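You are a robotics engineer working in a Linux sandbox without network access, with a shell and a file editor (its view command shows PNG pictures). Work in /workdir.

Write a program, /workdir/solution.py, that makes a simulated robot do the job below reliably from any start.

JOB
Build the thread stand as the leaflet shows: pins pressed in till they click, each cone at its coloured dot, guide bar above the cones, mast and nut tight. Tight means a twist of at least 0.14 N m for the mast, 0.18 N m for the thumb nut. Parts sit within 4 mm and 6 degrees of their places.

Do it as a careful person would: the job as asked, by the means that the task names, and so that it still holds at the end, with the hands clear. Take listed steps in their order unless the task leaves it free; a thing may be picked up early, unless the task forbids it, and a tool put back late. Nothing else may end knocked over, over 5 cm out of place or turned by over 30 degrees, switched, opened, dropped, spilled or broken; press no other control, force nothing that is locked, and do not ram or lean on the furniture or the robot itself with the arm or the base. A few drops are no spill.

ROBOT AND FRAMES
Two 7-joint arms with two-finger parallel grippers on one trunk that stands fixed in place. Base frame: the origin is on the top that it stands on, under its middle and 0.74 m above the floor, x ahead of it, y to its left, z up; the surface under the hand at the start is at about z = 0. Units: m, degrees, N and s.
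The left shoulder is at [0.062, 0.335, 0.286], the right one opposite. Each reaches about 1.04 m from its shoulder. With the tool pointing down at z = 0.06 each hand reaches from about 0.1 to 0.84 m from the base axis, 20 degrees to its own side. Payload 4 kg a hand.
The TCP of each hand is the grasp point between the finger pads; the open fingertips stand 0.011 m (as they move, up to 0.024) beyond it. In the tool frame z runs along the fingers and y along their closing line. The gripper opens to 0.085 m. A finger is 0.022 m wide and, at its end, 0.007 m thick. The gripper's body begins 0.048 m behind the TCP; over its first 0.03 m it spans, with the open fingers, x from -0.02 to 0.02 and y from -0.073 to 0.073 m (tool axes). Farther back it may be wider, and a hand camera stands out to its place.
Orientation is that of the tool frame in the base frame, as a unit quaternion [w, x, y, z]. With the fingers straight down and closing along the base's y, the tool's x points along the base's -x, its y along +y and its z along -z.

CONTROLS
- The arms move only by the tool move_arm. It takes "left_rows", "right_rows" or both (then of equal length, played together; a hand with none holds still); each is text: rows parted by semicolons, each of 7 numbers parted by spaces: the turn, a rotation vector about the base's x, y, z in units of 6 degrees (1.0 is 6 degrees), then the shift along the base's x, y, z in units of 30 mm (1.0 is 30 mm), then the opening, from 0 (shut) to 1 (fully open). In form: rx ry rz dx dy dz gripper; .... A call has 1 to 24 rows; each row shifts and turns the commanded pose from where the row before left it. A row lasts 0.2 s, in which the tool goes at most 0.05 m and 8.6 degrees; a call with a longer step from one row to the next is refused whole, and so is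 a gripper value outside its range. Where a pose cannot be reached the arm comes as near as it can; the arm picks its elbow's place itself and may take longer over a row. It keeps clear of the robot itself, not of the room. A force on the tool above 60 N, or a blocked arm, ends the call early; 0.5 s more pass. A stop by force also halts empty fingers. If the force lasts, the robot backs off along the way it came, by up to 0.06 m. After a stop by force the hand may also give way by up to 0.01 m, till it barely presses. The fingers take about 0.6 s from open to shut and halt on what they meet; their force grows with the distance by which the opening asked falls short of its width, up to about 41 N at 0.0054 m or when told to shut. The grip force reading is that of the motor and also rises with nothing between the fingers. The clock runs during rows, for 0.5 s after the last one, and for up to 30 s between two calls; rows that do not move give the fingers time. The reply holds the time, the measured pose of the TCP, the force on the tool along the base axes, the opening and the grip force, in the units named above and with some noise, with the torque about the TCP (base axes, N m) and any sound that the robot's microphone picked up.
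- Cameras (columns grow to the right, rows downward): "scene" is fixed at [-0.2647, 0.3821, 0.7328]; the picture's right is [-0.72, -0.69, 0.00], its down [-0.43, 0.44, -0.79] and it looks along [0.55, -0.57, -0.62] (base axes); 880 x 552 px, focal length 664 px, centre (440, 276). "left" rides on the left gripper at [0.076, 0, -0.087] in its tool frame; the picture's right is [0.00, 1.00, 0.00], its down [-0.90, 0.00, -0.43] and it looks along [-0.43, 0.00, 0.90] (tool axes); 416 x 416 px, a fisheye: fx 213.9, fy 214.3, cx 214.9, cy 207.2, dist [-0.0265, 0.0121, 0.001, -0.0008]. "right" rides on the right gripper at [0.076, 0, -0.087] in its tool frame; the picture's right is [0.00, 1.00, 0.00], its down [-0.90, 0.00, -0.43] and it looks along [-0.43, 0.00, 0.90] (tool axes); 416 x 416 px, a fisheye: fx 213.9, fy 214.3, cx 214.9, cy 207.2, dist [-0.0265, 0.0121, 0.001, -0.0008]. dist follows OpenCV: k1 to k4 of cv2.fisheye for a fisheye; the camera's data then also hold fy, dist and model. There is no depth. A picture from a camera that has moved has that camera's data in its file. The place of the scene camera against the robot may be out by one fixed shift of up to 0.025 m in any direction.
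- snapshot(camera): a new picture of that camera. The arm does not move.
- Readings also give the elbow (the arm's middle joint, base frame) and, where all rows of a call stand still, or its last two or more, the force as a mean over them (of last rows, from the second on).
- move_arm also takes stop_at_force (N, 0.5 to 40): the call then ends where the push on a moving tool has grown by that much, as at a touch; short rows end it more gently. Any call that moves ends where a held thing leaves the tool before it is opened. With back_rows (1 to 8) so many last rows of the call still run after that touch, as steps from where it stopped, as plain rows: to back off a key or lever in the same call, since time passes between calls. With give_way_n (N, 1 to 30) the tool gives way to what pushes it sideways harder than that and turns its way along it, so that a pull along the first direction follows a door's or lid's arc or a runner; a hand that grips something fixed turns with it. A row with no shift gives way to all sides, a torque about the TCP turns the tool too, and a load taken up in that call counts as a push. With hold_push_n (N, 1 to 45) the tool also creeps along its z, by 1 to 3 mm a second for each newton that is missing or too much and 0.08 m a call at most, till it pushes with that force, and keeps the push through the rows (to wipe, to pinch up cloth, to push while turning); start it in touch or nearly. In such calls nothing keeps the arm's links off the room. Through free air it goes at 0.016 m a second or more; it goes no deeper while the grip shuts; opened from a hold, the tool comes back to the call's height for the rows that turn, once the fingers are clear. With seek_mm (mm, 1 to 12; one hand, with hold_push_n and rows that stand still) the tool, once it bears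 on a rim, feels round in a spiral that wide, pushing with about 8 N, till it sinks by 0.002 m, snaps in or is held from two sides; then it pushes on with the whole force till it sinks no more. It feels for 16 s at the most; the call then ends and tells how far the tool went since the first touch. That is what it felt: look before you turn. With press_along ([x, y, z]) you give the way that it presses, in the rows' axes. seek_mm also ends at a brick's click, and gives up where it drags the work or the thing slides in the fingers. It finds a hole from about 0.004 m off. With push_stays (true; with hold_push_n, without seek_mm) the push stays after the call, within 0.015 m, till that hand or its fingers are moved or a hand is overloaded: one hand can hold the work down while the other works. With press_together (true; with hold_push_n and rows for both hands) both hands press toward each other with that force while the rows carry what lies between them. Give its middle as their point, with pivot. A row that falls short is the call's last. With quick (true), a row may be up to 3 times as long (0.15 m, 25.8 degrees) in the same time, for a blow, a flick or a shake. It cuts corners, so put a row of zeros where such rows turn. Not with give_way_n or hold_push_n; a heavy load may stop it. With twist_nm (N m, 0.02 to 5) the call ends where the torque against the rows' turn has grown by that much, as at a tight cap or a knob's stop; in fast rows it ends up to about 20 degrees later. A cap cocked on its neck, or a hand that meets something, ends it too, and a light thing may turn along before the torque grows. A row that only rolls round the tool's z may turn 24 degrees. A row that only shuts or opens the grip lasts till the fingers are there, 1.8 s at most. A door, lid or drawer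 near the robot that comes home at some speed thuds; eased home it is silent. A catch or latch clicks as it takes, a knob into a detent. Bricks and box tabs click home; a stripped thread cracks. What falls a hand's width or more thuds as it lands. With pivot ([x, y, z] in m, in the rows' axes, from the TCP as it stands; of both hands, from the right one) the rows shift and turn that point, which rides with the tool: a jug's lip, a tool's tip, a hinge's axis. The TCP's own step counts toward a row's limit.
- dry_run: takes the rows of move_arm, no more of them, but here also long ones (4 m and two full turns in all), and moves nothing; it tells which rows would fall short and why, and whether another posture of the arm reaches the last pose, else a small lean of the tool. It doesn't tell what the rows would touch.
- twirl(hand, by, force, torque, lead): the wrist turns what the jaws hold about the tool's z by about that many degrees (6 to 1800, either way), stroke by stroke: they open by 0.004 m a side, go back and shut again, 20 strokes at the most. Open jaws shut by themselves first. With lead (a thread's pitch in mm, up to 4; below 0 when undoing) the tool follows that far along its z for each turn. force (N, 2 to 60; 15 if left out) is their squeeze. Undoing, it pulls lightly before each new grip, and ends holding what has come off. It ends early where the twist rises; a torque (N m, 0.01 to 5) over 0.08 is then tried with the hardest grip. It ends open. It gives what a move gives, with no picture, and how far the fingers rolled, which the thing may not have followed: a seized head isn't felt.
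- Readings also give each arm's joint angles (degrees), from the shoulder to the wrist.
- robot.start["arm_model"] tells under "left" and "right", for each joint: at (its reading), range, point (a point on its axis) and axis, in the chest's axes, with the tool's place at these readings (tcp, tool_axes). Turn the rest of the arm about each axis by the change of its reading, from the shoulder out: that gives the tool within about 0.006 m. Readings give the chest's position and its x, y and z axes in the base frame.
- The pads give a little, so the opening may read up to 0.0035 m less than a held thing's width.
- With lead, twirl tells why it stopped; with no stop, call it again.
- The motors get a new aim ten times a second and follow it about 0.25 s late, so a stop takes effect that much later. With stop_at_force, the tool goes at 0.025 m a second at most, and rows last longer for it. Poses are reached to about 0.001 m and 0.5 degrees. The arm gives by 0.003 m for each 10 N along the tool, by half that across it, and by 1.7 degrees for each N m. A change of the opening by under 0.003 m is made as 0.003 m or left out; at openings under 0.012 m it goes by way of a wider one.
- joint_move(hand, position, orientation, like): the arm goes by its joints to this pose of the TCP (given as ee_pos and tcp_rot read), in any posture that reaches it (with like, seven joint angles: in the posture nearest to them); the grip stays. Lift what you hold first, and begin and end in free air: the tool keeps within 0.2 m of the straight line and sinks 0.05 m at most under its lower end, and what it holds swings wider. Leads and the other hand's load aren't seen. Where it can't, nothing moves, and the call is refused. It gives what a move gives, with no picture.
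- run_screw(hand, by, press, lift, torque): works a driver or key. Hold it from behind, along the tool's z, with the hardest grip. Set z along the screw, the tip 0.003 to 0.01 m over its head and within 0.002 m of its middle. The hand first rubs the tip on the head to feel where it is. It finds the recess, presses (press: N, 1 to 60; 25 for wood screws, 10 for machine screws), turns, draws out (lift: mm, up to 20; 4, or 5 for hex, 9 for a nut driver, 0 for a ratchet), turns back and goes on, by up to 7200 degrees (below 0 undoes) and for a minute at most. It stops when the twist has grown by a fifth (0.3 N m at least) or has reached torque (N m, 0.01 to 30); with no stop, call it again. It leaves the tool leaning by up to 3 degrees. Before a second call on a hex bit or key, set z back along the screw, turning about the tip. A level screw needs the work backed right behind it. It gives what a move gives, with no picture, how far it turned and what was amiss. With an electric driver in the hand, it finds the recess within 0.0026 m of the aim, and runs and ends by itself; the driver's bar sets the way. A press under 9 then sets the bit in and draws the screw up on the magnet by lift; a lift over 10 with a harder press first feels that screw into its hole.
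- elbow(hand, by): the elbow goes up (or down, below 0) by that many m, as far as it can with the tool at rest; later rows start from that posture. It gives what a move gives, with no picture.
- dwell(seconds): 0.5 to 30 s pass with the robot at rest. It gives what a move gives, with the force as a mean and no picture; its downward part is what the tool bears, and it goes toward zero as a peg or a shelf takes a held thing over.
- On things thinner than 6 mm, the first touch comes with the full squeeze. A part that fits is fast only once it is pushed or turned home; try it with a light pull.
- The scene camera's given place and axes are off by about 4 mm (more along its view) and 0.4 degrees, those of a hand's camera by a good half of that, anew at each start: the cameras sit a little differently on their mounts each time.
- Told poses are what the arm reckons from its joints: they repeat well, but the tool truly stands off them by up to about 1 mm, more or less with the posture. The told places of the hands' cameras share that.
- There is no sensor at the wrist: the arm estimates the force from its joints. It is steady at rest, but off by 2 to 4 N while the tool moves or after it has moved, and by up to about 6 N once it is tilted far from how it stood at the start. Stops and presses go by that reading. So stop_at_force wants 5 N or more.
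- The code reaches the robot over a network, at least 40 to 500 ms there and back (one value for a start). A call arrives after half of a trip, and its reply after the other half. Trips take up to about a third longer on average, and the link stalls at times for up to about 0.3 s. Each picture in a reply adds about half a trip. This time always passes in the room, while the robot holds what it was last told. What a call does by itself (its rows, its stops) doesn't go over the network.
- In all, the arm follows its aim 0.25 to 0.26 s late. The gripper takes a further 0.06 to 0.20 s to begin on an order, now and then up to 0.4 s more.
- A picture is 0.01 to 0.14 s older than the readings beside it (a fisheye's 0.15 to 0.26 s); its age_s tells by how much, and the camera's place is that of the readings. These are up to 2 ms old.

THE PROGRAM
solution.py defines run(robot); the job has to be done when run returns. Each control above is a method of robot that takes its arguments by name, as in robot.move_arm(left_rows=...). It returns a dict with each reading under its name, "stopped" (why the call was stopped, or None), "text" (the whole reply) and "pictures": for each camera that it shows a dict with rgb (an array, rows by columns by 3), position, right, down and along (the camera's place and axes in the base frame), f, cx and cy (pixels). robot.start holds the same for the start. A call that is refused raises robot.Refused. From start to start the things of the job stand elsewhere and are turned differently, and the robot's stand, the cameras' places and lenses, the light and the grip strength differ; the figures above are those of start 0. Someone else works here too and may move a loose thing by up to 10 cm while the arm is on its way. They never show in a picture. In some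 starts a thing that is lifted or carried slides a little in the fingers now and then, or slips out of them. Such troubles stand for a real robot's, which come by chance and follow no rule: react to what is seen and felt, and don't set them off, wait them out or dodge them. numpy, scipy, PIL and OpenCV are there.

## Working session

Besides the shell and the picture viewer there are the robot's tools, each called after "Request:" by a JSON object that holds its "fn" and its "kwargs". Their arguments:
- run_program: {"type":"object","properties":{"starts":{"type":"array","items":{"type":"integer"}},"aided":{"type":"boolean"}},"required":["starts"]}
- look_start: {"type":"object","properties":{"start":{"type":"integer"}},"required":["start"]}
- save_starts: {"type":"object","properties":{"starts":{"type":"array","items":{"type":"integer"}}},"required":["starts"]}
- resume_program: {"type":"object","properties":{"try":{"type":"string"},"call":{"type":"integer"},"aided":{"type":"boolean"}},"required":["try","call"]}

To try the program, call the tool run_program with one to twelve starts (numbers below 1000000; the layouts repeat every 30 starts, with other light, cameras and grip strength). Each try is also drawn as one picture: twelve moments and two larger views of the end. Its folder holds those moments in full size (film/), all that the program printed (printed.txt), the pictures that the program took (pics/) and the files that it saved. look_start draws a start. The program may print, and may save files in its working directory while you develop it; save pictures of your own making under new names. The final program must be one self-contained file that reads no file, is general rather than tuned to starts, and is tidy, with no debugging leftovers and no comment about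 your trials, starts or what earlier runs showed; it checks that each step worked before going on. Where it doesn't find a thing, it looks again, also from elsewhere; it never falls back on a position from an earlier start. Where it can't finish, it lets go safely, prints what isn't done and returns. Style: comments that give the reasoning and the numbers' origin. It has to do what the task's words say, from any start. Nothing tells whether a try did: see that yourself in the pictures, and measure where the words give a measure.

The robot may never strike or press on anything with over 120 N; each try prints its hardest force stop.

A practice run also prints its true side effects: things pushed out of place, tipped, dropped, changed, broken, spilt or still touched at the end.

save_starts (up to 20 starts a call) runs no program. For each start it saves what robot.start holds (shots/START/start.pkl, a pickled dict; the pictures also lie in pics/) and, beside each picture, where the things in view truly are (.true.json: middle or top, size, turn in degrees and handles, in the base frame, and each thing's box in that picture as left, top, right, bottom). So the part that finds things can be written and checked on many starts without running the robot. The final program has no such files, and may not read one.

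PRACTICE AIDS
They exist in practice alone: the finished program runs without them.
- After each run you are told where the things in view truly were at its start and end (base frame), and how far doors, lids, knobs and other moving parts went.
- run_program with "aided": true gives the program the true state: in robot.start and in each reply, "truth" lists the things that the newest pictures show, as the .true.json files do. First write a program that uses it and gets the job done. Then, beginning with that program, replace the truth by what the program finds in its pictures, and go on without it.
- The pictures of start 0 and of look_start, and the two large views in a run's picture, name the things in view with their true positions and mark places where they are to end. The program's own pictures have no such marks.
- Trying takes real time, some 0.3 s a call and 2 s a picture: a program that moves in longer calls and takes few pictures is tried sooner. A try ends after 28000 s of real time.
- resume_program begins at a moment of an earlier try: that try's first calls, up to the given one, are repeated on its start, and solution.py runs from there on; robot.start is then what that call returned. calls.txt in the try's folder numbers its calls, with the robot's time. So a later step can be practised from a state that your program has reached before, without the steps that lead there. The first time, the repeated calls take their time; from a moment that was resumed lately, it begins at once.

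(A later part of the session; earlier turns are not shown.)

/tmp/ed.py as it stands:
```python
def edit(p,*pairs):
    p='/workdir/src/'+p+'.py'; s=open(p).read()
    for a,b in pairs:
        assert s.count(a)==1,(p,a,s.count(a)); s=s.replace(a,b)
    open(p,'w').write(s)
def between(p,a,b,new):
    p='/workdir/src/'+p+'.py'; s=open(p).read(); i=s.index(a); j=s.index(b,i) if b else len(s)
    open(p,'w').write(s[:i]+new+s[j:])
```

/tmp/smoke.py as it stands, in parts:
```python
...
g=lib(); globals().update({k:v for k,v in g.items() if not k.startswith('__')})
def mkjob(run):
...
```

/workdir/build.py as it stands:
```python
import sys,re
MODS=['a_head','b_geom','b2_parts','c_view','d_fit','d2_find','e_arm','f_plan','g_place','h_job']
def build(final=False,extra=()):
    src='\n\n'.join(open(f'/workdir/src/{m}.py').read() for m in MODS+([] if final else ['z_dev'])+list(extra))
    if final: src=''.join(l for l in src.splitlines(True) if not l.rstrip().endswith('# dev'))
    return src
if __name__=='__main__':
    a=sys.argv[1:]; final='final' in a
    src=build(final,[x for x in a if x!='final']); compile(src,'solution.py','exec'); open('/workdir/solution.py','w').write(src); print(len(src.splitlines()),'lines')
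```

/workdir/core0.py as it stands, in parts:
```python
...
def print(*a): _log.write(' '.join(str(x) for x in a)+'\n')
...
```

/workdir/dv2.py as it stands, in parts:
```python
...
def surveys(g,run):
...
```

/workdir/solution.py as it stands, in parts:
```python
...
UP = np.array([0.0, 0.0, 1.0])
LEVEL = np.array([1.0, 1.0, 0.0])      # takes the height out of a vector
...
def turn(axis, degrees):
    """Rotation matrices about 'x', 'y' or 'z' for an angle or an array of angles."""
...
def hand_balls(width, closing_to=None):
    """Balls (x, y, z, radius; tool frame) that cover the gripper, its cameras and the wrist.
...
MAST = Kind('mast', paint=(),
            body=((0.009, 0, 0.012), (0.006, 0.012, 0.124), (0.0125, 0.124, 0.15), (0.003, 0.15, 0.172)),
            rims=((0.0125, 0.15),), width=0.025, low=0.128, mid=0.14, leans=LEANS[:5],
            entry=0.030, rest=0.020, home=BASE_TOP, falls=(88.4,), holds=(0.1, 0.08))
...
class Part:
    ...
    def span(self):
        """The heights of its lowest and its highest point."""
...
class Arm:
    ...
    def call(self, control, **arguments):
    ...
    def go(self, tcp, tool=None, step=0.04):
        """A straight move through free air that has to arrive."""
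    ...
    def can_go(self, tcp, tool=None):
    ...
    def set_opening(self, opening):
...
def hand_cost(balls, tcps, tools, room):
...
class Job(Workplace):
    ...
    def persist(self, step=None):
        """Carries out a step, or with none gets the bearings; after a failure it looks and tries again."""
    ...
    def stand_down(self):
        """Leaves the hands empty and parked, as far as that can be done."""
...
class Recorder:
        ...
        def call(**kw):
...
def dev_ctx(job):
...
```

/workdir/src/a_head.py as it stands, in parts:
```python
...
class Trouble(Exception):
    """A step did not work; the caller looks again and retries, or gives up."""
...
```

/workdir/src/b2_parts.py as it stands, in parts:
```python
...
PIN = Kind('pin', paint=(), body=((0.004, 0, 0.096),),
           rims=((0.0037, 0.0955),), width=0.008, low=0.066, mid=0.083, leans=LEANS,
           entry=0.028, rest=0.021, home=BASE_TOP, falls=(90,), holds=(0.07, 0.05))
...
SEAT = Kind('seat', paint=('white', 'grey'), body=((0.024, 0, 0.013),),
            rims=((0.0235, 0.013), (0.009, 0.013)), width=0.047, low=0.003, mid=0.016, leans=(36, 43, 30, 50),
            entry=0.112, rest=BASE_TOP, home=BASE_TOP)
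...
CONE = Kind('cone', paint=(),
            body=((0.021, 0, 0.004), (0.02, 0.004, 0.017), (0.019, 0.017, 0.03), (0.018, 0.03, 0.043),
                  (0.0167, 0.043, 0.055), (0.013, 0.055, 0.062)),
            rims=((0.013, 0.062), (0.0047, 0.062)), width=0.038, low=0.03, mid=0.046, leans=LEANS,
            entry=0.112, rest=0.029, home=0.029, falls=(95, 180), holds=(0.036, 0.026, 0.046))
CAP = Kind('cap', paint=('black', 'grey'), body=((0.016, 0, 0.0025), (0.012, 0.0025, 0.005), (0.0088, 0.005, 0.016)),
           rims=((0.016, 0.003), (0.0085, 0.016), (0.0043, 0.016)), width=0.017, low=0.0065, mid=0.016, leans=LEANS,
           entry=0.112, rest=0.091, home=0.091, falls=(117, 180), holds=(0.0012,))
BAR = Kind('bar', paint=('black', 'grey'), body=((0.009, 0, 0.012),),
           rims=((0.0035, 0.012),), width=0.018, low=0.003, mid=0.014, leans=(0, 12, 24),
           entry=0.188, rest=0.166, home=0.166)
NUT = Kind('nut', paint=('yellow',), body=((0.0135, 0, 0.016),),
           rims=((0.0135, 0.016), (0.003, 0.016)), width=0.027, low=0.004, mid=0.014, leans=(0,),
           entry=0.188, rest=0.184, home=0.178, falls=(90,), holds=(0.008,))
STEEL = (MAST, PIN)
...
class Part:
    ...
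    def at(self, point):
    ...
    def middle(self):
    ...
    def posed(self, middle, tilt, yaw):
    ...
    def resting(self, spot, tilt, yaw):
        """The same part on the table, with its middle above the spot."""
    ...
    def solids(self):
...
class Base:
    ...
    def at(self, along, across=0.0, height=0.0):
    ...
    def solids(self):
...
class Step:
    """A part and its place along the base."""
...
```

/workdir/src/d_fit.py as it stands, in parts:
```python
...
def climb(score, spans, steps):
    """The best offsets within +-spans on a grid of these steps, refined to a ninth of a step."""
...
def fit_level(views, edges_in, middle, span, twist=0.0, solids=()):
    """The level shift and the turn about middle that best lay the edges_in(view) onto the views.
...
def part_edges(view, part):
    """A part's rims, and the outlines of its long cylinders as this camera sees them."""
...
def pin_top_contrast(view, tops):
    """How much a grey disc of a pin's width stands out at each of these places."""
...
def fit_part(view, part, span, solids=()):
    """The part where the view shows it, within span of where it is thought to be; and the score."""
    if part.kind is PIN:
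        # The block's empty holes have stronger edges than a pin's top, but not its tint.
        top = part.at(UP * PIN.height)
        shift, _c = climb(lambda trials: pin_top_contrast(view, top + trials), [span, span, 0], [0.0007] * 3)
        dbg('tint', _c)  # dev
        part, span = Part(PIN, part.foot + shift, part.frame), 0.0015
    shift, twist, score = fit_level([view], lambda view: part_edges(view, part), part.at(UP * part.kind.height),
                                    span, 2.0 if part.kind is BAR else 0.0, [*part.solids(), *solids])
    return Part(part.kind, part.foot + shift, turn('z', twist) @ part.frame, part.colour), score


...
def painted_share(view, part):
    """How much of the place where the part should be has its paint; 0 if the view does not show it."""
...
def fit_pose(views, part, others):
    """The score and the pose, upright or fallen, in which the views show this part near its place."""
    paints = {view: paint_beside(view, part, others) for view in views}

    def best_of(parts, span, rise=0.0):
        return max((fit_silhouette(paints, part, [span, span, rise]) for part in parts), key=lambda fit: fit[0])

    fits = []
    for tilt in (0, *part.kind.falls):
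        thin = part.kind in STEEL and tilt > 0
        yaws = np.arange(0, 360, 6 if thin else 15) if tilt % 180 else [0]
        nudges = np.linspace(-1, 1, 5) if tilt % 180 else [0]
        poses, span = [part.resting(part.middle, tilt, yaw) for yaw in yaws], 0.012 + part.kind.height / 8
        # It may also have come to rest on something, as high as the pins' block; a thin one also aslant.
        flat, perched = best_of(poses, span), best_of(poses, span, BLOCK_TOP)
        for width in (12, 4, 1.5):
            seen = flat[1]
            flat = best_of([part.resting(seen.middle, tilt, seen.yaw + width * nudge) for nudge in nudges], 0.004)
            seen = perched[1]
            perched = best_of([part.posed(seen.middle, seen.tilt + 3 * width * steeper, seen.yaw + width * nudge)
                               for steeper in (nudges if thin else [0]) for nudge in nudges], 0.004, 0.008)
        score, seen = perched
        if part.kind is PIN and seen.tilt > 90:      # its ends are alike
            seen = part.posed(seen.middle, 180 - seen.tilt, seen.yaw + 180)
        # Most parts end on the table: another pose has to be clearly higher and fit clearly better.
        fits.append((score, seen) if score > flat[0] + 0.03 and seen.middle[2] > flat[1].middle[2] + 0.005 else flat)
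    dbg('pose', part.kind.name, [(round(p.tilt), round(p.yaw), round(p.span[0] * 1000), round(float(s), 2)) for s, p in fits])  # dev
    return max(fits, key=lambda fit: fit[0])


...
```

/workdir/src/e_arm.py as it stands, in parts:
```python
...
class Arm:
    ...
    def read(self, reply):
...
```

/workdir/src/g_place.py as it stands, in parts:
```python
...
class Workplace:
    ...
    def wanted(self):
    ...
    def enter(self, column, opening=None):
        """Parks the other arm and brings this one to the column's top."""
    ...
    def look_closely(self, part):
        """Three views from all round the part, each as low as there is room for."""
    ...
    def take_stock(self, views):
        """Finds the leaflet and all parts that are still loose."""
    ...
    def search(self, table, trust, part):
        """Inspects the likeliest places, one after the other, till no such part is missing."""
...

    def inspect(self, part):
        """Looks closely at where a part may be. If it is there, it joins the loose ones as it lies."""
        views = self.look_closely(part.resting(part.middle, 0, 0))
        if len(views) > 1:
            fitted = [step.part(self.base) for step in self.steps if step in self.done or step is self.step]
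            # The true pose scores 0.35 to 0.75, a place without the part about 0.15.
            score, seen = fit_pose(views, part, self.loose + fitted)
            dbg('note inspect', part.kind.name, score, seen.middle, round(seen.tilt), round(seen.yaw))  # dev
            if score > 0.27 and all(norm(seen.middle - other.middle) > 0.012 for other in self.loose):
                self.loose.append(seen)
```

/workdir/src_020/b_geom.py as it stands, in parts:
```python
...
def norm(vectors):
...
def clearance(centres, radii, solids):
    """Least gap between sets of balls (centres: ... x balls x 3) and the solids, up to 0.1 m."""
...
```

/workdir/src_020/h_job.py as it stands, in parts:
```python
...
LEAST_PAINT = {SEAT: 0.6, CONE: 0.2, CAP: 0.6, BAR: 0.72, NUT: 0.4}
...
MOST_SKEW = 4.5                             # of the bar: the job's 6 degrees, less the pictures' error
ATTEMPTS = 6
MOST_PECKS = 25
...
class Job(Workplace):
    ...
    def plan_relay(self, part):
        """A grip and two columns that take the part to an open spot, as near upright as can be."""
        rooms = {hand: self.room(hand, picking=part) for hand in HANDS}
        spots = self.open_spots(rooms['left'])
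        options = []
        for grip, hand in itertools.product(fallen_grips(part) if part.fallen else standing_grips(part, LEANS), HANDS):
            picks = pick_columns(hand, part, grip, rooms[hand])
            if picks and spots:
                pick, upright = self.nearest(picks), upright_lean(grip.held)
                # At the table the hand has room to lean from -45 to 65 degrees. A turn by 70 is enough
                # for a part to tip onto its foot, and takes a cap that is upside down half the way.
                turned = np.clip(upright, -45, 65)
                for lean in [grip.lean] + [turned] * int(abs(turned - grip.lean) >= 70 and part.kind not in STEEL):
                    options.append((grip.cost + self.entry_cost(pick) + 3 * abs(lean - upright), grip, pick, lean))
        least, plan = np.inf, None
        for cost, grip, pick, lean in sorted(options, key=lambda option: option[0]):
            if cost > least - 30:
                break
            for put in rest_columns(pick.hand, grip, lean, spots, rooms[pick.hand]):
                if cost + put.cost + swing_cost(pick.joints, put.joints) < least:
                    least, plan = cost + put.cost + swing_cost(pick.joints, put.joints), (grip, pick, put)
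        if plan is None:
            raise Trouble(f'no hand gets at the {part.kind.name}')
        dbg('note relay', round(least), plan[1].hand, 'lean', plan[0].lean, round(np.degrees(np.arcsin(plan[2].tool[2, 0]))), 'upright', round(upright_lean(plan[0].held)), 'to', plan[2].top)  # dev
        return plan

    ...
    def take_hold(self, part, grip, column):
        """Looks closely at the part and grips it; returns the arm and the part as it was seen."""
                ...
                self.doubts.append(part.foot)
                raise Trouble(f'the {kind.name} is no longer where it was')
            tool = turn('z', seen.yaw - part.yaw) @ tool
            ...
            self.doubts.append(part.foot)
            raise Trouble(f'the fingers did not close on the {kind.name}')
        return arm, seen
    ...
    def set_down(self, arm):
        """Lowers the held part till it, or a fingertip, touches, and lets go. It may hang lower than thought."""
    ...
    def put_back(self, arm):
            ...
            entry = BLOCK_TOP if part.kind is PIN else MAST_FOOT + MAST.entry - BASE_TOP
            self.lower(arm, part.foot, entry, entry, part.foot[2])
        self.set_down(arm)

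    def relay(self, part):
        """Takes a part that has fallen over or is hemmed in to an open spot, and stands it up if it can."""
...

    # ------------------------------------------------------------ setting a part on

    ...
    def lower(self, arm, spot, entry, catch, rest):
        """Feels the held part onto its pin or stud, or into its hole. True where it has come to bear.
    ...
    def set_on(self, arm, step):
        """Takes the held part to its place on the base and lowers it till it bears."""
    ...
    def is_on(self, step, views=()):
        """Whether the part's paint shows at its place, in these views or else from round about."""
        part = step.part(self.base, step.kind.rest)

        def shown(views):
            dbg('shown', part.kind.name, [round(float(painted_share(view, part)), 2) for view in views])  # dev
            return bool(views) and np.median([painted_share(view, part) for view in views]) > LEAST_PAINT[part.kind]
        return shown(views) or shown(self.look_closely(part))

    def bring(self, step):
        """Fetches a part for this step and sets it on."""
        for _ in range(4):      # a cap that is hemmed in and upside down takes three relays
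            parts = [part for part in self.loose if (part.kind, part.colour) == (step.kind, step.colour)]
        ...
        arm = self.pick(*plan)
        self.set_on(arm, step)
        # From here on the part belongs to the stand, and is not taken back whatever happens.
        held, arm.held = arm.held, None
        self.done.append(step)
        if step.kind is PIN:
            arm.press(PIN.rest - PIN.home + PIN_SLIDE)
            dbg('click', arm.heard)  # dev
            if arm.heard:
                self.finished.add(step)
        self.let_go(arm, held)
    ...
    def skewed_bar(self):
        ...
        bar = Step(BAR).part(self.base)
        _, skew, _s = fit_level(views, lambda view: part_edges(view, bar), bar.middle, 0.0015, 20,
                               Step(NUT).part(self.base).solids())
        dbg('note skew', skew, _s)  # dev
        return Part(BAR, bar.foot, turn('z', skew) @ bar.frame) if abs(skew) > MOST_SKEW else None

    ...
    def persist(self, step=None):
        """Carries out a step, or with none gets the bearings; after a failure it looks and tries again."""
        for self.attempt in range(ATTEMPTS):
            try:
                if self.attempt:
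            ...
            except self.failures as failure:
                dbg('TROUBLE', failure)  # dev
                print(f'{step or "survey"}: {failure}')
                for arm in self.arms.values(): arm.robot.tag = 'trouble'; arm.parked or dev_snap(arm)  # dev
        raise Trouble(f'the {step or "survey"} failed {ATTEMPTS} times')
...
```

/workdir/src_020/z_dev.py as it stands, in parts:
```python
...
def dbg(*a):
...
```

```bash
cd /workdir && python3 - <<'E'
import sys; sys.path.insert(0,'/tmp')
from ed import *
edit('d_fit',('''    dbg('pose', ''','''    if part.kind in STEEL:      # upright, it shows only a small grey disc, and those are many
        fits[0] = (0.8 * fits[0][0], fits[0][1])
    dbg('pose', '''),
('''shift, _c = climb(lambda trials: pin_top_contrast(view, top + trials), [span, span, 0], [0.0007] * 3)
        dbg('tint', _c)  # dev
''','''shift, _ = climb(lambda trials: pin_top_contrast(view, top + trials), [span, span, 0], [0.0007] * 3)
'''))
between('g_place','    def inspect',None,'''    def inspect(self, part):
        """Looks closely at where a part may be. If it is there, it joins the loose ones as it lies."""
        views = self.look_closely(part.resting(part.middle, 0, 0))
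        if len(views) < 2:
            return
        others = self.loose + [step.part(self.base) for step in self.steps if step in self.done or step is self.step]
        score, seen = fit_pose(views, part, others)
        if norm((seen.middle - part.middle)[:2]) > 0.012:      # the search may have caught only one end of it
            score, seen = fit_pose(views, seen, others)
        dbg('note inspect', part.kind.name, score, seen.middle, round(seen.tilt), round(seen.yaw))  # dev
        # The true pose scores 0.35 to 0.75, a place without the part about 0.15.
        if score > 0.27 and all(norm(seen.middle - other.middle) > 0.012 for other in others):
            self.loose.append(seen)
''')
edit('h_job',('ATTEMPTS = 6','ATTEMPTS = 8'),
('''as near upright as can be."""''','''as near upright as can be; or None."""'''),
('''        if plan is None:
            raise Trouble(f'no hand gets at the {part.kind.name}')
        dbg('note relay', round''','''        if plan: dbg('note relay', part.kind.name, round'''),
('''is no longer where it was')''','''is no longer where it was', part)'''),
('''did not close on the {kind.name}')''','''did not close on the {kind.name}', part)'''),
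('''            self.lower(arm, part.foot, entry, entry, part.foot[2])
        self.set_down(arm)
''','''            self.lower(arm, part.foot, entry, entry, part.foot[2])
        self.set_down(arm)
        self.loose.append(part)
'''),
('''        part = step.part(self.base, step.kind.rest)

        def shown(views):
            dbg('shown', part.kind.name, [round(float(painted_share(view, part)), 2) for view in views])  # dev
            return bool(views) and np.median([painted_share(view, part) for view in views]) > LEAST_PAINT[part.kind]
''','''        part = step.part(self.base, step.kind.rest)
        poses = [part.posed(part.middle, 0, part.yaw + skew) for skew in (range(-18, 19, 2) if part.kind is BAR else [0])]

        def shown(views):
            dbg('shown', part.kind.name, [round(float(painted_share(view, part)), 2) for view in views])  # dev
            return bool(views) and any(np.median([painted_share(view, pose) for view in views]) > LEAST_PAINT[part.kind]
                                       for pose in poses)
'''),
('''for _ in range(4):      # a cap that is hemmed in and upside down takes three relays''','''for _ in range(5):      # a cap that is hemmed in and upside down takes three relays or more'''),
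('''        self.set_on(arm, step)
        # From''','''        try:
            self.set_on(arm, step)
        except Trouble as trouble:
            # Steel that slips right above its place may stand in it: the next attempt feels for it there.
            lost = trouble.lost
            if lost and lost.kind in STEEL and norm((lost.foot - self.base.at(step.along))[:2]) < 0.004:
                self.done.append(step)
            raise
        # From'''),
('''        _, skew, _s = fit_level(views, lambda view: part_edges(view, bar), bar.middle, 0.0015, 20,
                               Step(NUT).part(self.base).solids())
        dbg('note skew', skew, _s)  # dev
''','''        _, skew, _ = fit_level(views, lambda view: part_edges(view, bar), bar.middle, 0.0015, 20,
                               Step(NUT).part(self.base).solids())
        dbg('note skew', skew)  # dev
'''),
('''        for self.attempt in range(ATTEMPTS):
''','''        self.step, self.lost = step, None
        for self.attempt in range(ATTEMPTS):
'''),
('''                dbg('TROUBLE', failure)  # dev
''','''                dbg('TROUBLE', failure)  # dev
                self.lost = getattr(failure, 'lost', None) or self.lost
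'''))
between('h_job','    def relay(self','    # ------------------------------------------------------------ setting a part on','''    def relay(self, wanted):
        """Takes a part that has fallen or is hemmed in to an open spot, and stands it up if it can.

        Where no hand gets at it, a neighbour is taken away instead.
        """
        gaps = {part: clearance(wanted.middle[None], np.zeros(1), part.solids())
                for part in self.loose if part.fallen or part.kind not in STEEL}
        for part in sorted(gaps, key=gaps.get):
            plan = gaps[part] < 0.08 and self.plan_relay(part)
            if plan:
                break
        else:
            raise Trouble(f'no hand gets at the {wanted.kind.name}')
        grip, pick, put = plan
        arm = self.pick(part, grip, pick)
        self.enter(put)
        load = self.set_down(arm)
        standing = part.resting(load.middle, 0, load.yaw)
        if part.fallen:
            self.inspect(standing)
        else:
            self.loose.append(standing)

''')
E
cat > /tmp/t25.py <<'E'
# offline: leads in the recorded resurveys
import sys,time; sys.path.insert(0,'/workdir'); sys.path.insert(0,'/tmp')
from smoke import *
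from multiprocessing import Pool
cv2.setNumThreads(1)
K={n.lower():g[n] for n in 'MAST PIN SEAT CONE CAP BAR NUT'.split()}
def one(a):
    run,n=a; job=mkjob(run); out=''; prev=None
    col=re.search(r"dots (.*)",open(f'runs/{run}/log.txt').read())[1]; col=eval(col)
    job.steps=[Step(s.kind,s.along,col[s.along] if s.kind is CONE else '') for s in job.steps]
    for S in [surveys(g,run)[i] for i in n]:
        for v in S: v.camera=job.arms[v.hand].camera
        v=S[-1]; job.done=v.done; job.loose=v.loose; job.base=S[0].base; t=time.time(); got=[]
        def insp(p):
            tr=[x['centre'] for w in S for x in (w.truth or []) if p.kind.name in x['name'].split()[-1:] or p.kind.name in x['name']]
            d=min([norm((np.array(c)-p.middle)[:2]) for c in tr],default=9)
            got.append(f'{p.kind.name}{p.colour[:1]} {p.middle[:2].round(3)} d={d*1000:.0f}')
        job.inspect=insp; sc=[]; g['dbg']=lambda *a: sc.append(round(a[1],2)) if a[0]=='   peak' else 0
        job.take_stock(S); out+=f'{run[-2:]} k{S[0].k} {time.time()-t:.0f}s {got} {sc[-len(got):]}\n'
    return out
if __name__=='__main__':
    with Pool(2) as p: print(''.join(p.map(one,[('020_start70',[1,3,4,5]),('020_start67',[3,4,8]),('020_start62',[3,4,6]),('020_start68',[3,4,5,7,8,9]),('020_start63',[2,6]),('019_start53',[1]),('020_start64',[1,2]),('020_start61',[2,3])],1)))
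E
time python3 /tmp/t25.py
```

```text
70 k26 15s ['mast [ 0.424 -0.314] d=1', 'mast [0.134 0.048] d=463', 'mast [0.21  0.124] d=487', 'mast [-0.08  -0.022] d=582'] [0.67, 0.22, 0.21, 0.18]
70 k52 15s ['mast [ 0.424 -0.313] d=1', 'mast [ 0.658 -0.67 ] d=427', 'mast [0.144 0.05 ] d=458', 'mast [0.09  0.074] d=511'] [0.62, 0.33, 0.22, 0.21]
70 k67 14s ['pin [ 0.372 -0.228] d=196', 'pin [ 0.35  -0.262] d=235', 'pin [ 0.394 -0.194] d=158'] [0.47, 0.32, 0.24]
70 k80 15s ['pin [ 0.372 -0.228] d=247', 'pin [ 0.214 -0.054] d=225', 'pin [ 0.18  -0.076] d=264', 'pin [ 0.35  -0.262] d=285'] [0.45, 0.45, 0.32, 0.27]
67 k58 10s ['seat [0.346 0.144] d=1', 'seat [0.36  0.156] d=18', 'seat [0.342 0.162] d=17'] [0.77, 0.32, 0.31]
67 k79 10s ['coner [ 0.362 -0.684] d=13', 'coner [ 0.356 -0.654] d=19', 'coner [ 0.332 -0.674] d=23'] [0.33, 0.24, 0.12]
67 k115 10s ['coner [ 0.362 -0.682] d=11', 'coner [ 0.356 -0.652] d=21', 'coner [-0.06  0.25] d=274'] [0.33, 0.2, 0.13]
62 k58 10s ['seat [0.316 0.238] d=9000', 'seat [0.304 0.224] d=9000', 'seat [0.33 0.25] d=9000'] [0.74, 0.3, 0.29]
62 k79 10s ['coney [ 0.292 -0.188] d=5', 'coney [0.468 0.228] d=165', 'coney [ 0.276 -0.214] d=27'] [0.77, 0.51, 0.24]
62 k105 12s ['coney [ 0.232 -0.24 ] d=1', 'coney [0.468 0.228] d=165', 'coney [ 0.248 -0.266] d=31', 'coneb [ 0.19  -0.232] d=4', 'coneb [ 0.196 -0.262] d=28'] [0.87, 0.46, 0.29, 0.6, 0.2]
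68 k57 10s ['seat [0.14  0.138] d=0', 'seat [ 0.126 -0.432] d=339', 'seat [0.154 0.15 ] d=18'] [0.66, 0.37, 0.29]
68 k70 10s ['seat [0.144 0.152] d=0', 'seat [ 0.132 -0.43 ] d=339', 'seat [0.158 0.164] d=18'] [0.67, 0.34, 0.28]
68 k83 10s ['seat [0.314 0.042] d=1', 'seat [ 0.128 -0.432] d=340', 'seat [ 0.626 -0.71 ] d=814'] [0.77, 0.39, 0.31]
68 k119 9s ['coneg [ 0.396 -0.398] d=2', 'coneg [ 0.39  -0.368] d=29', 'coneg [ 0.366 -0.392] d=28'] [0.91, 0.21, 0.19]
68 k132 10s ['coneg [0.332 0.058] d=4', 'coneg [0.306 0.042] d=27', 'coneg [0.306 0.074] d=28'] [0.76, 0.17, 0.15]
68 k149 10s ['coner [ 0.434 -0.574] d=7', 'coner [ 0.418 -0.548] d=28', 'coner [ 0.404 -0.58 ] d=24'] [0.96, 0.28, 0.26]
63 k48 10s ['seat [0.4  0.05] d=1', 'seat [0.418 0.054] d=17', 'seat [0.404 0.068] d=18'] [0.8, 0.34, 0.34]
63 k122 8s ['cap [0.256 0.044] d=3', 'cap [ 0.178 -0.21 ] d=15', 'cap [ 0.176 -0.232] d=11'] [0.53, 0.34, 0.31]
53 k40 13s ['pin [ 0.484 -0.248] d=9000', 'pin [ 0.454 -0.28 ] d=9000', 'pin [-0.004  0.38 ] d=9000'] [0.5, 0.25, 0.15]
64 k26 14s ['mast [0.276 0.41 ] d=460', 'mast [0.312 0.356] d=395', 'mast [0.21  0.376] d=467'] [0.24, 0.24, 0.23]
64 k39 15s ['mast [0.254 0.382] d=447', 'mast [0.312 0.356] d=395', 'mast [0.276 0.41 ] d=460', 'mast [0.214 0.376] d=465'] [0.42, 0.25, 0.24, 0.23]
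61 k56 10s ['coney [ 0.352 -0.338] d=4', 'coney [0.456 0.068] d=163', 'coney [ 0.336 -0.312] d=27'] [0.86, 0.47, 0.26]
61 k81 9s ['cap [0.258 0.046] d=1', 'cap [0.238 0.156] d=12', 'cap [0.314 0.16 ] d=13'] [0.65, 0.33, 0.32]

real	2m50.134s
user	5m3.612s
sys	0m29.471s
```

```bash
cd /workdir && cat > src/x_faults.py <<'E'
ATTEMPTS = 5
class Faulty(Job):
    fault = None
    def drop(self, arm, name):
        dbg('note FAULT', name, arm.load.foot, round(arm.load.tilt)); self.fault = None
        held, arm.held = arm.held, None
        arm.set_opening(arm.width + 0.016); arm.call('dwell', seconds=1.5)
        arm.held = held
        if name != 'inplace':
            arm.held = None; arm.go(arm.aim + 0.03 * UP); arm.held = held
        else:
            arm.held = None; arm.go(arm.aim + 0.03 * UP); arm.held = held
        arm.set_opening(0); arm.call('dwell', seconds=0.5)
    def pick(self, part, grip, column):
        arm = super().pick(part, grip, column)
        fault, rnd = self.fault, self.rnd
        if fault in ('aside', 'topple', 'tumble'):
            top = arm.aim.copy()
            if fault != 'tumble':
                room = self.room(arm.name)
                dirs = [turn('z', a)[:, 0] * 0.06 for a in range(0, 360, 15)]
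                gaps = [clearance((part.foot * LEVEL + d + 0.01 * UP)[None, None], np.zeros(1), room.firm)[0] + 0.01 * rnd.random() for d in dirs]
                for i in np.argsort(gaps)[::-1][:4]:
                    if arm.can_go(top + dirs[i]): arm.go(top + dirs[i]); break
            if fault != 'aside':
                for a in {'topple': (12, -12), 'tumble': (55, -45, 35, -30)}[fault]:
                    tool = arm.aim_tool @ turn('y', a)
                    ok = hand_cost(hand_balls(0.05), arm.aim[None], tool[None], self.room(arm.name))[0] < np.inf
                    if ok and arm.can_go(arm.aim, tool): arm.go(arm.aim, tool); break
            if fault != 'tumble': arm.go(arm.aim - max(0, arm.load.span[0] - 0.1) * UP)
            self.drop(arm, fault)
        return arm
    def lower(self, arm, spot, entry, catch, rest):
        if self.fault == 'inplace':
            arm.go(arm.aim - (arm.load.foot[2] - entry - self.rnd.uniform(0.004, 0.03)) * UP, step=0.01)
            self.drop(arm, 'inplace')
        if self.fault == 'onbase':
            d = turn('z', self.base.yaw) @ [np.sign(self.step.along) * 0.03 * (1 if abs(self.step.along) < 0.1 else -1), self.rnd.uniform(-0.015, 0.015), 0]
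            arm.go(arm.aim + d)
            if arm.held.kind is PIN: arm.go(arm.aim, arm.aim_tool @ turn('y', 3))
            self.drop(arm, 'onbase')
        return super().lower(arm, spot, entry, catch, rest)
    def let_go(self, arm, held):
        if self.fault == 'skew' and held.kind is BAR:
            self.fault = None; a = self.rnd.choice([-9, 9]); dbg('note FAULT skew', a)
            c = self.base.at(0); R = turn('z', a)
            arm.go(arm.aim + 0.001 * UP)
            arm.go(c + R @ (arm.aim - c), R @ arm.aim_tool, step=0.003)
        super().let_go(arm, held)
def run(robot):
    robot = Recorder(robot); job = Faulty(robot); _ctx.append(lambda: dev_ctx(job))
    rnd = job.rnd = np.random.default_rng(int(abs(robot.start['left_ee_pos'][0]) * 1e4) + int(abs(robot.start['right_ee_pos'][1]) * 1e4))
    job.persist()
    by = lambda k: [s for s in job.steps if s.kind is k]
    one = lambda *a: a[rnd.integers(len(a))]
    i, j = rnd.permutation(4)[:2]
    todo = [(by(MAST)[0], one('aside', 'topple', 'topple', 'inplace')), (by(PIN)[i], one('onbase', 'onbase', 'aside')), (by(PIN)[j], one('inplace', 'aside', None)),
            (by(SEAT)[i], one('onbase', None)), (by(SEAT)[j], None), (by(CONE)[i], one('onbase', 'inplace', None)), (by(CONE)[j], None), (by(CAP)[i], 'tumble'), (by(CAP)[j], one('tumble', 'onbase', 'inplace')),
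            (by(BAR)[0], one('skew', 'skew', None)), (by(NUT)[0], one('tumble', 'inplace', None))]
    bad = set()
    for step, job.fault in todo:
        if step.along in bad: continue
        dbg('=====', str(step))
        try: job.persist(step)
        except Trouble as t:
            print('FAILED', t); dbg('note FAILED', t)
            job.stand_down(); bad.add(step.along)
            job.steps = [s for s in job.steps if s is not step]
    job.stand_down()
E
python3 build.py x_faults && python3 -m pyflakes solution.py 2>/dev/null | head; python3 /tmp/smoke.py 020_start64 | cut -c1-700
```

```text
2398 lines
020_start64 19 Counter() 8.9
mast r l0 c2 0.9s | tw [269, 489, 709, 530, 750] | pin l l0 c2 4.0s | pin r l0 c7 2.3s | pin l l0 c2 1.8s | pin r l0 c8 1.2s | seat r l43 c3 4.7s | seat r l30 c9 2.9s | seat r l36 c4 2.8s | seat r l36 c11 1.7s | cone r l12 c1 3.2s | cone r l12 c1 2.0s | cone r l0 c9 3.1s | cone l l-24 c8 3.3s | cap l l0 c4 5.5s | cap r l12 c8 5.1s | cap l l0 c4 3.3s | cap r l36 c68 3.4s | bar l l0 c13 0.4s | nut l l0 c19 0.4s | tw [221, 401, 581, 434, 614]
```

```bash
cd /workdir && sed -i 's/arm.go(arm.aim + 0.03 \* UP); arm.held = held/arm.go(arm.aim + 0.04 * UP * (name == "inplace")); arm.held = held/' src/x_faults.py && python3 build.py x_faults
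```

```text
2398 lines
```

Request:
{"fn": "run_program", "kwargs": {"starts": [71,72,73,74,75,76,77,78,79,80,81,82], "aided": true}}

```text
start 71: the simulator could not run this start; take another

start 72: the simulator could not run this start; take another

start 73: the simulator could not run this start; take another

start 74: the program ran to its end; ended at 3687 s after 1748 calls; force stops 0; side effects: none; picture: runs/021_start74/film.png
truly, at the start (base frame, m): thread stand base middle [0.295, -0.185, 0.015], turned -90.0 degrees; cone seat middle [0.152, -0.09, 0.007], turned -94.0 degrees; thread cone middle [0.441, -0.548, 0.031], turned -57.0 degrees; spool cap middle [0.105, 0.068, 0.008], turned -131.0 degrees; cone seat middle [0.244, 0.107, 0.007], turned 23.0 degrees; thread cone middle [0.169, -0.327, 0.031], turned 130.0 degrees; spool cap middle [0.098, 0.134, 0.008], turned 92.0 degrees; cone seat middle [0.075, -0.08, 0.007], turned -53.0 degrees; thread cone middle [0.271, -0.421, 0.031], turned 1.0 degrees; spool cap middle [0.421, 0.043, 0.008], turned 64.0 degrees; cone seat middle [0.226, 0.019, 0.007], turned 95.0 degrees; thread cone middle [0.436, -0.397, 0.031], turned 114.0 degrees; spool cap middle [0.163, -0.235, 0.008], turned -35.0 degrees; guide bar middle [0.382, -0.27, 0.006], turned -90.0 degrees; mast middle [0.467, -0.297, 0.098], turned -174.0 degrees; spool pin middle [0.47, -0.062, 0.053], turned 169.0 degrees
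truly, at the end (base frame, m): thread stand base middle [0.295, -0.185, 0.015], turned -90.0 degrees; cone seat middle [0.374, 0.087, 0.007], turned -130.0 degrees; thread cone middle [0.441, -0.548, 0.031], turned -57.0 degrees; spool cap middle [0.105, 0.068, 0.008], turned -131.0 degrees; cone seat middle [0.278, -0.277, 0.023], turned 28.0 degrees; thread cone middle [0.169, -0.327, 0.031], turned 130.0 degrees; spool cap middle [0.098, 0.134, 0.008], turned 92.0 degrees; cone seat middle [0.341, 0.035, 0.007], turned -4.0 degrees; thread cone middle [0.271, -0.421, 0.031], turned 1.0 degrees; spool cap middle [0.296, -0.309, 0.111], turned 100.0 degrees; cone seat middle [0.298, -0.31, 0.034], turned 27.0 degrees; thread cone middle [0.296, -0.308, 0.072], turned 167.0 degrees; spool cap middle [0.163, -0.235, 0.008], turned -35.0 degrees; guide bar middle [0.295, -0.185, 0.172], turned -90.0 degrees; mast middle [0.295, -0.185, 0.102], turned -119.0 degrees; spool pin middle [0.295, -0.237, 0.064], turned -155.0 degrees
mast: the part slipped out of the fingers
pin at socket 4: the part slipped out of the fingers
seat at socket 4: the part slipped out of the fingers
seat at socket 4: the part slipped out of the fingers
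seat at socket 4: the part slipped out of the fingers
seat at socket 3: the part slipped out of the fingers
seat at socket 3: it does not go on
seat at socket 3: the seat is no longer where it was
seat at socket 3: it does not go on
seat at socket 3: it does not go on
FAILED the seat at socket 3 failed 5 times
blue cone at socket 4: the part slipped out of the fingers
cap at socket 4: the part slipped out of the fingers

start 75: the simulator could not run this start; take another

start 76: the simulator could not run this start; take another

start 77: the program ran to its end; ended at 2393 s after 909 calls; force stops 0; side effects: none; picture: runs/021_start77/film.png
truly, at the start (base frame, m): thread stand base middle [0.281, -0.171, 0.015], turned -87.0 degrees; cone seat middle [0.211, 0.033, 0.007], turned -102.0 degrees; thread cone middle [0.471, -0.522, 0.031], turned 176.0 degrees; spool cap middle [0.335, 0.072, 0.008], turned 137.0 degrees; cone seat middle [0.14, 0.045, 0.007], turned -81.0 degrees; thread cone middle [0.3, -0.393, 0.031], turned -112.0 degrees; spool cap middle [0.166, -0.09, 0.008], turned 38.0 degrees; cone seat middle [0.096, -0.136, 0.007], turned 118.0 degrees; thread cone middle [0.316, -0.51, 0.031], turned -57.0 degrees; spool cap middle [0.398, 0.017, 0.008], turned -8.0 degrees; cone seat middle [0.081, 0.135, 0.007], turned -155.0 degrees; thread cone middle [0.192, -0.444, 0.031], turned -72.0 degrees; spool cap middle [0.415, 0.112, 0.008], turned -154.0 degrees; guide bar middle [0.382, -0.277, 0.006], turned -91.0 degrees; mast middle [0.45, -0.325, 0.098], turned -178.0 degrees; spool pin middle [0.434, -0.096, 0.053], turned -180.0 degrees
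truly, at the end (base frame, m): thread stand base middle [0.281, -0.171, 0.015], turned -87.0 degrees; cone seat middle [0.169, -0.026, 0.007], turned -105.0 degrees; thread cone middle [0.275, -0.048, 0.067], turned -169.0 degrees; spool cap middle [0.276, -0.048, 0.106], turned 148.0 degrees; cone seat middle [0.279, -0.119, 0.023], turned -89.0 degrees; thread cone middle [0.279, -0.12, 0.06], turned -115.0 degrees; spool cap middle [0.279, -0.12, 0.099], turned 72.0 degrees; cone seat middle [0.096, -0.136, 0.007], turned 118.0 degrees; thread cone middle [0.316, -0.51, 0.031], turned -57.0 degrees; spool cap middle [0.435, -0.042, 0.008], turned 90.0 degrees; cone seat middle [0.274, -0.049, 0.029], turned -8.0 degrees; thread cone middle [0.192, -0.444, 0.031], turned -72.0 degrees; spool cap middle [0.358, 0.141, 0.008], turned -21.0 degrees; guide bar middle [0.382, -0.277, 0.006], turned -91.0 degrees; mast middle [0.443, -0.343, 0.024], turned 31.0 degrees; spool pin middle [0.255, -0.025, 0.02], turned -167.0 degrees
mast: the part slipped out of the fingers
mast: no hand gets at the mast
mast: no hand gets at the mast
mast: no hand gets at the mast
mast: no hand gets at the mast
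FAILED the mast failed 5 times
pin at socket 1: the part slipped out of the fingers
seat at socket 1: the seat is no longer where it was
cap at socket 1: the part slipped out of the fingers
cap at socket 2: the part slipped out of the fingers

start 78: the program ran to its end; ended at 3542 s after 1260 calls; force stops 0; side effects: none; picture: runs/021_start78/film.png
truly, at the start (base frame, m): thread stand base middle [0.235, -0.195, 0.015], turned -92.0 degrees; cone seat middle [0.104, -0.219, 0.007], turned 51.0 degrees; thread cone middle [0.401, -0.596, 0.031], turned 130.0 degrees; spool cap middle [0.363, 0.094, 0.008], turned -91.0 degrees; cone seat middle [0.249, 0.126, 0.007], turned 18.0 degrees; thread cone middle [0.174, -0.452, 0.031], turned -59.0 degrees; spool cap middle [0.265, 0.059, 0.008], turned 115.0 degrees; cone seat middle [0.126, 0.121, 0.007], turned 29.0 degrees; thread cone middle [0.407, -0.478, 0.031], turned -40.0 degrees; spool cap middle [0.1, -0.026, 0.008], turned 26.0 degrees; cone seat middle [0.327, -0.003, 0.007], turned 90.0 degrees; thread cone middle [0.273, -0.529, 0.031], turned 44.0 degrees; spool cap middle [0.487, 0.131, 0.008], turned 36.0 degrees; guide bar middle [0.324, -0.261, 0.006], turned -89.0 degrees; mast middle [0.405, -0.341, 0.098], turned -170.0 degrees; spool pin middle [0.413, -0.101, 0.053], turned 175.0 degrees
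truly, at the end (base frame, m): thread stand base middle [0.235, -0.195, 0.015], turned -92.0 degrees; cone seat middle [0.103, -0.218, 0.007], turned 51.0 degrees; thread cone middle [0.401, -0.596, 0.031], turned 130.0 degrees; spool cap middle [0.459, -0.029, 0.008], turned 45.0 degrees; cone seat middle [0.234, -0.247, 0.023], turned 69.0 degrees; thread cone middle [0.29, -0.552, 0.031], turned 31.0 degrees; spool cap middle [0.265, 0.059, 0.008], turned 115.0 degrees; cone seat middle [0.126, 0.121, 0.007], turned 29.0 degrees; thread cone middle [0.234, -0.248, 0.06], turned 72.0 degrees; spool cap middle [0.232, -0.319, 0.099], turned 20.0 degrees; cone seat middle [0.231, -0.318, 0.023], turned 100.0 degrees; thread cone middle [0.231, -0.319, 0.06], turned 63.0 degrees; spool cap middle [0.234, -0.285, 0.027], turned 6.0 degrees; guide bar middle [0.236, -0.195, 0.172], turned -101.0 degrees; mast middle [0.235, -0.195, 0.102], turned -132.0 degrees; spool pin middle [0.162, -0.226, 0.013], turned -61.0 degrees
mast: the part slipped out of the fingers
pin at socket 4: the part slipped out of the fingers
pin at socket 3: the part slipped out of the fingers
blue cone at socket 4: the part slipped out of the fingers
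cap at socket 4: the part slipped out of the fingers
cap at socket 3: the part slipped out of the fingers
nut: the part slipped out of the fingers
nut: the fingers did not close on the nut
nut: the fingers did not close on the nut
nut: the fingers did not close on the nut
nut: the fingers did not close on the nut
FAILED the nut failed 5 times

start 79: the program ran to its end; ended at 3852 s after 1453 calls; force stops 0; side effects: none; picture: runs/021_start79/film.png
truly, at the start (base frame, m): thread stand base middle [0.214, -0.074, 0.015], turned 101.0 degrees; cone seat middle [0.218, 0.137, 0.007], turned -90.0 degrees; thread cone middle [0.31, -0.49, 0.031], turned -30.0 degrees; spool cap middle [0.345, 0.247, 0.008], turned 84.0 degrees; cone seat middle [0.148, 0.156, 0.007], turned -82.0 degrees; thread cone middle [0.184, -0.279, 0.031], turned -22.0 degrees; spool cap middle [0.135, 0.276, 0.008], turned 143.0 degrees; cone seat middle [0.315, 0.148, 0.007], turned 123.0 degrees; thread cone middle [0.349, -0.381, 0.031], turned -129.0 degrees; spool cap middle [0.333, 0.016, 0.008], turned -79.0 degrees; cone seat middle [0.402, 0.115, 0.007], turned 77.0 degrees; thread cone middle [0.216, -0.372, 0.031], turned -25.0 degrees; spool cap middle [0.387, 0.016, 0.008], turned -90.0 degrees; guide bar middle [0.363, -0.157, 0.006], turned -90.0 degrees; mast middle [0.442, -0.248, 0.098], turned 177.0 degrees; spool pin middle [0.454, 0.004, 0.053], turned 178.0 degrees
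truly, at the end (base frame, m): thread stand base middle [0.214, -0.074, 0.015], turned 101.0 degrees; cone seat middle [0.218, 0.137, 0.007], turned -90.0 degrees; thread cone middle [0.31, -0.49, 0.031], turned -30.0 degrees; spool cap middle [0.224, -0.125, 0.099], turned 107.0 degrees; cone seat middle [0.148, 0.156, 0.007], turned -82.0 degrees; thread cone middle [0.224, -0.124, 0.06], turned -61.0 degrees; spool cap middle [0.135, 0.276, 0.008], turned 143.0 degrees; cone seat middle [0.223, -0.125, 0.023], turned -109.0 degrees; thread cone middle [0.205, -0.023, 0.06], turned 106.0 degrees; spool cap middle [0.205, -0.022, 0.099], turned -79.0 degrees; cone seat middle [0.205, -0.022, 0.023], turned 62.0 degrees; thread cone middle [0.216, -0.372, 0.031], turned -25.0 degrees; spool cap middle [0.244, -0.161, 0.024], turned -71.0 degrees; guide bar middle [0.214, -0.074, 0.173], turned 53.0 degrees; mast middle [0.214, -0.074, 0.103], turned 34.0 degrees; spool pin middle [0.224, -0.125, 0.064], turned 152.0 degrees
mast: the part slipped out of the fingers
mast: it does not go on
pin at socket 3: the part slipped out of the fingers
pin at socket 2: the part slipped out of the fingers
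pin at socket 2: the part slipped out of the fingers
green cone at socket 3: the part slipped out of the fingers
cap at socket 3: the part slipped out of the fingers
cap at socket 2: the part slipped out of the fingers
cap at socket 2: the part slipped out of the fingers
nut: the part slipped out of the fingers
nut: the bar is no longer where it was
nut: the bar is no longer where it was
nut: the bar is no longer where it was
nut: the bar is no longer where it was
FAILED the nut failed 5 times

start 80: the program ran to its end; ended at 4492 s after 1658 calls; force stops 0; side effects: none; picture: runs/021_start80/film.png
truly, at the start (base frame, m): thread stand base middle [0.298, -0.154, 0.015], turned -89.0 degrees; cone seat middle [0.076, -0.094, 0.007], turned -150.0 degrees; thread cone middle [0.417, -0.575, 0.031], turned 46.0 degrees; spool cap middle [0.119, 0.161, 0.008], turned -50.0 degrees; cone seat middle [0.179, -0.004, 0.007], turned -158.0 degrees; thread cone middle [0.314, -0.409, 0.031], turned -69.0 degrees; spool cap middle [0.18, -0.127, 0.008], turned 78.0 degrees; cone seat middle [0.338, 0.057, 0.007], turned -146.0 degrees; thread cone middle [0.394, -0.486, 0.031], turned -2.0 degrees; spool cap middle [0.381, -0.076, 0.008], turned -151.0 degrees; cone seat middle [0.217, 0.088, 0.007], turned 96.0 degrees; thread cone middle [0.251, -0.515, 0.031], turned 170.0 degrees; spool cap middle [0.209, -0.184, 0.008], turned -141.0 degrees; guide bar middle [0.382, -0.27, 0.006], turned -90.0 degrees; mast middle [0.461, -0.347, 0.098], turned 165.0 degrees; spool pin middle [0.455, -0.038, 0.053], turned 179.0 degrees
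truly, at the end (base frame, m): thread stand base middle [0.299, -0.155, 0.015], turned -89.0 degrees; cone seat middle [0.076, -0.094, 0.007], turned -150.0 degrees; thread cone middle [0.297, -0.032, 0.06], turned -23.0 degrees; spool cap middle [0.297, -0.032, 0.099], turned -103.0 degrees; cone seat middle [0.179, -0.004, 0.007], turned -158.0 degrees; thread cone middle [0.421, -0.574, 0.031], turned -63.0 degrees; spool cap middle [0.299, -0.207, 0.099], turned 86.0 degrees; cone seat middle [0.299, -0.207, 0.023], turned -152.0 degrees; thread cone middle [0.299, -0.208, 0.06], turned 69.0 degrees; spool cap middle [0.385, -0.071, 0.011], turned 90.0 degrees; cone seat middle [0.297, -0.032, 0.023], turned 32.0 degrees; thread cone middle [0.251, -0.515, 0.031], turned 170.0 degrees; spool cap middle [0.362, -0.249, 0.008], turned 67.0 degrees; guide bar middle [0.299, -0.154, 0.172], turned -89.0 degrees; mast middle [0.299, -0.155, 0.102], turned -126.0 degrees; spool pin middle [0.297, -0.032, 0.065], turned -157.0 degrees
mast: the part slipped out of the fingers
mast: no arm can take the mast to its place
pin at socket 1: the part slipped out of the fingers
red cone at socket 1: the part slipped out of the fingers
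red cone at socket 1: the right arm cannot swing there: it found no way there; nothing moved
cap at socket 1: the part slipped out of the fingers
cap at socket 3: the part slipped out of the fingers
nut: the part slipped out of the fingers
nut: the fingers did not close on the nut
nut: the fingers did not close on the nut
nut: the fingers did not close on the nut
nut: the fingers did not close on the nut
FAILED the nut failed 5 times

start 81: the simulator could not run this start; take another

start 82: the program ran to its end; ended at 4971 s after 2131 calls; force stops 0; side effects: none; picture: runs/021_start82/film.png
truly, at the start (base frame, m): thread stand base middle [0.219, -0.283, 0.015], turned 84.0 degrees; cone seat middle [0.305, 0.206, 0.007], turned -176.0 degrees; thread cone middle [0.286, -0.488, 0.031], turned 137.0 degrees; spool cap middle [0.469, 0.238, 0.008], turned -157.0 degrees; cone seat middle [0.137, 0.133, 0.007], turned -56.0 degrees; thread cone middle [0.317, -0.279, 0.031], turned -104.0 degrees; spool cap middle [0.301, -0.025, 0.008], turned -117.0 degrees; cone seat middle [0.329, 0.118, 0.007], turned -96.0 degrees; thread cone middle [0.379, -0.441, 0.031], turned -105.0 degrees; spool cap middle [0.246, 0.04, 0.008], turned -52.0 degrees; cone seat middle [0.179, -0.044, 0.007], turned -42.0 degrees; thread cone middle [0.367, -0.377, 0.031], turned -85.0 degrees; spool cap middle [0.268, -0.08, 0.008], turned -78.0 degrees; guide bar middle [0.373, -0.184, 0.006], turned -92.0 degrees; mast middle [0.445, -0.238, 0.098], turned -172.0 degrees; spool pin middle [0.439, 0.03, 0.053], turned 180.0 degrees
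truly, at the end (base frame, m): thread stand base middle [0.203, -0.314, 0.015], turned 84.0 degrees; cone seat middle [0.199, -0.365, 0.023], turned -177.0 degrees; thread cone middle [0.286, -0.488, 0.031], turned 137.0 degrees; spool cap middle [0.469, 0.238, 0.008], turned -157.0 degrees; cone seat middle [0.137, 0.133, 0.007], turned -56.0 degrees; thread cone middle [0.197, -0.365, 0.06], turned 118.0 degrees; spool cap middle [0.198, -0.366, 0.099], turned -83.0 degrees; cone seat middle [0.217, -0.233, 0.023], turned 159.0 degrees; thread cone middle [0.379, -0.441, 0.031], turned -105.0 degrees; spool cap middle [0.246, 0.04, 0.008], turned -52.0 degrees; cone seat middle [0.179, -0.043, 0.007], turned -55.0 degrees; thread cone middle [0.367, -0.377, 0.031], turned -85.0 degrees; spool cap middle [0.197, -0.447, 0.032], turned 14.0 degrees; guide bar middle [0.203, -0.314, 0.172], turned -17.0 degrees; mast middle [0.203, -0.314, 0.103], turned -88.0 degrees; spool pin middle [0.193, -0.165, 0.02], turned 4.0 degrees
mast: the part slipped out of the fingers
pin at socket 4: the part slipped out of the fingers
pin at socket 2: the part slipped out of the fingers
seat at socket 4: the part slipped out of the fingers
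seat at socket 4: it does not go on
seat at socket 4: it does not go on
seat at socket 4: the right arm cannot swing there: it found no way there; nothing moved
seat at socket 4: it does not go on
FAILED the seat at socket 4 failed 5 times
cap at socket 2: the part slipped out of the fingers
nut: the part slipped out of the fingers
nut: it does not go on
nut: the bar is no longer where it was
nut: the bar is no longer where it was
nut: the bar is no longer where it was
FAILED the nut failed 5 times
```

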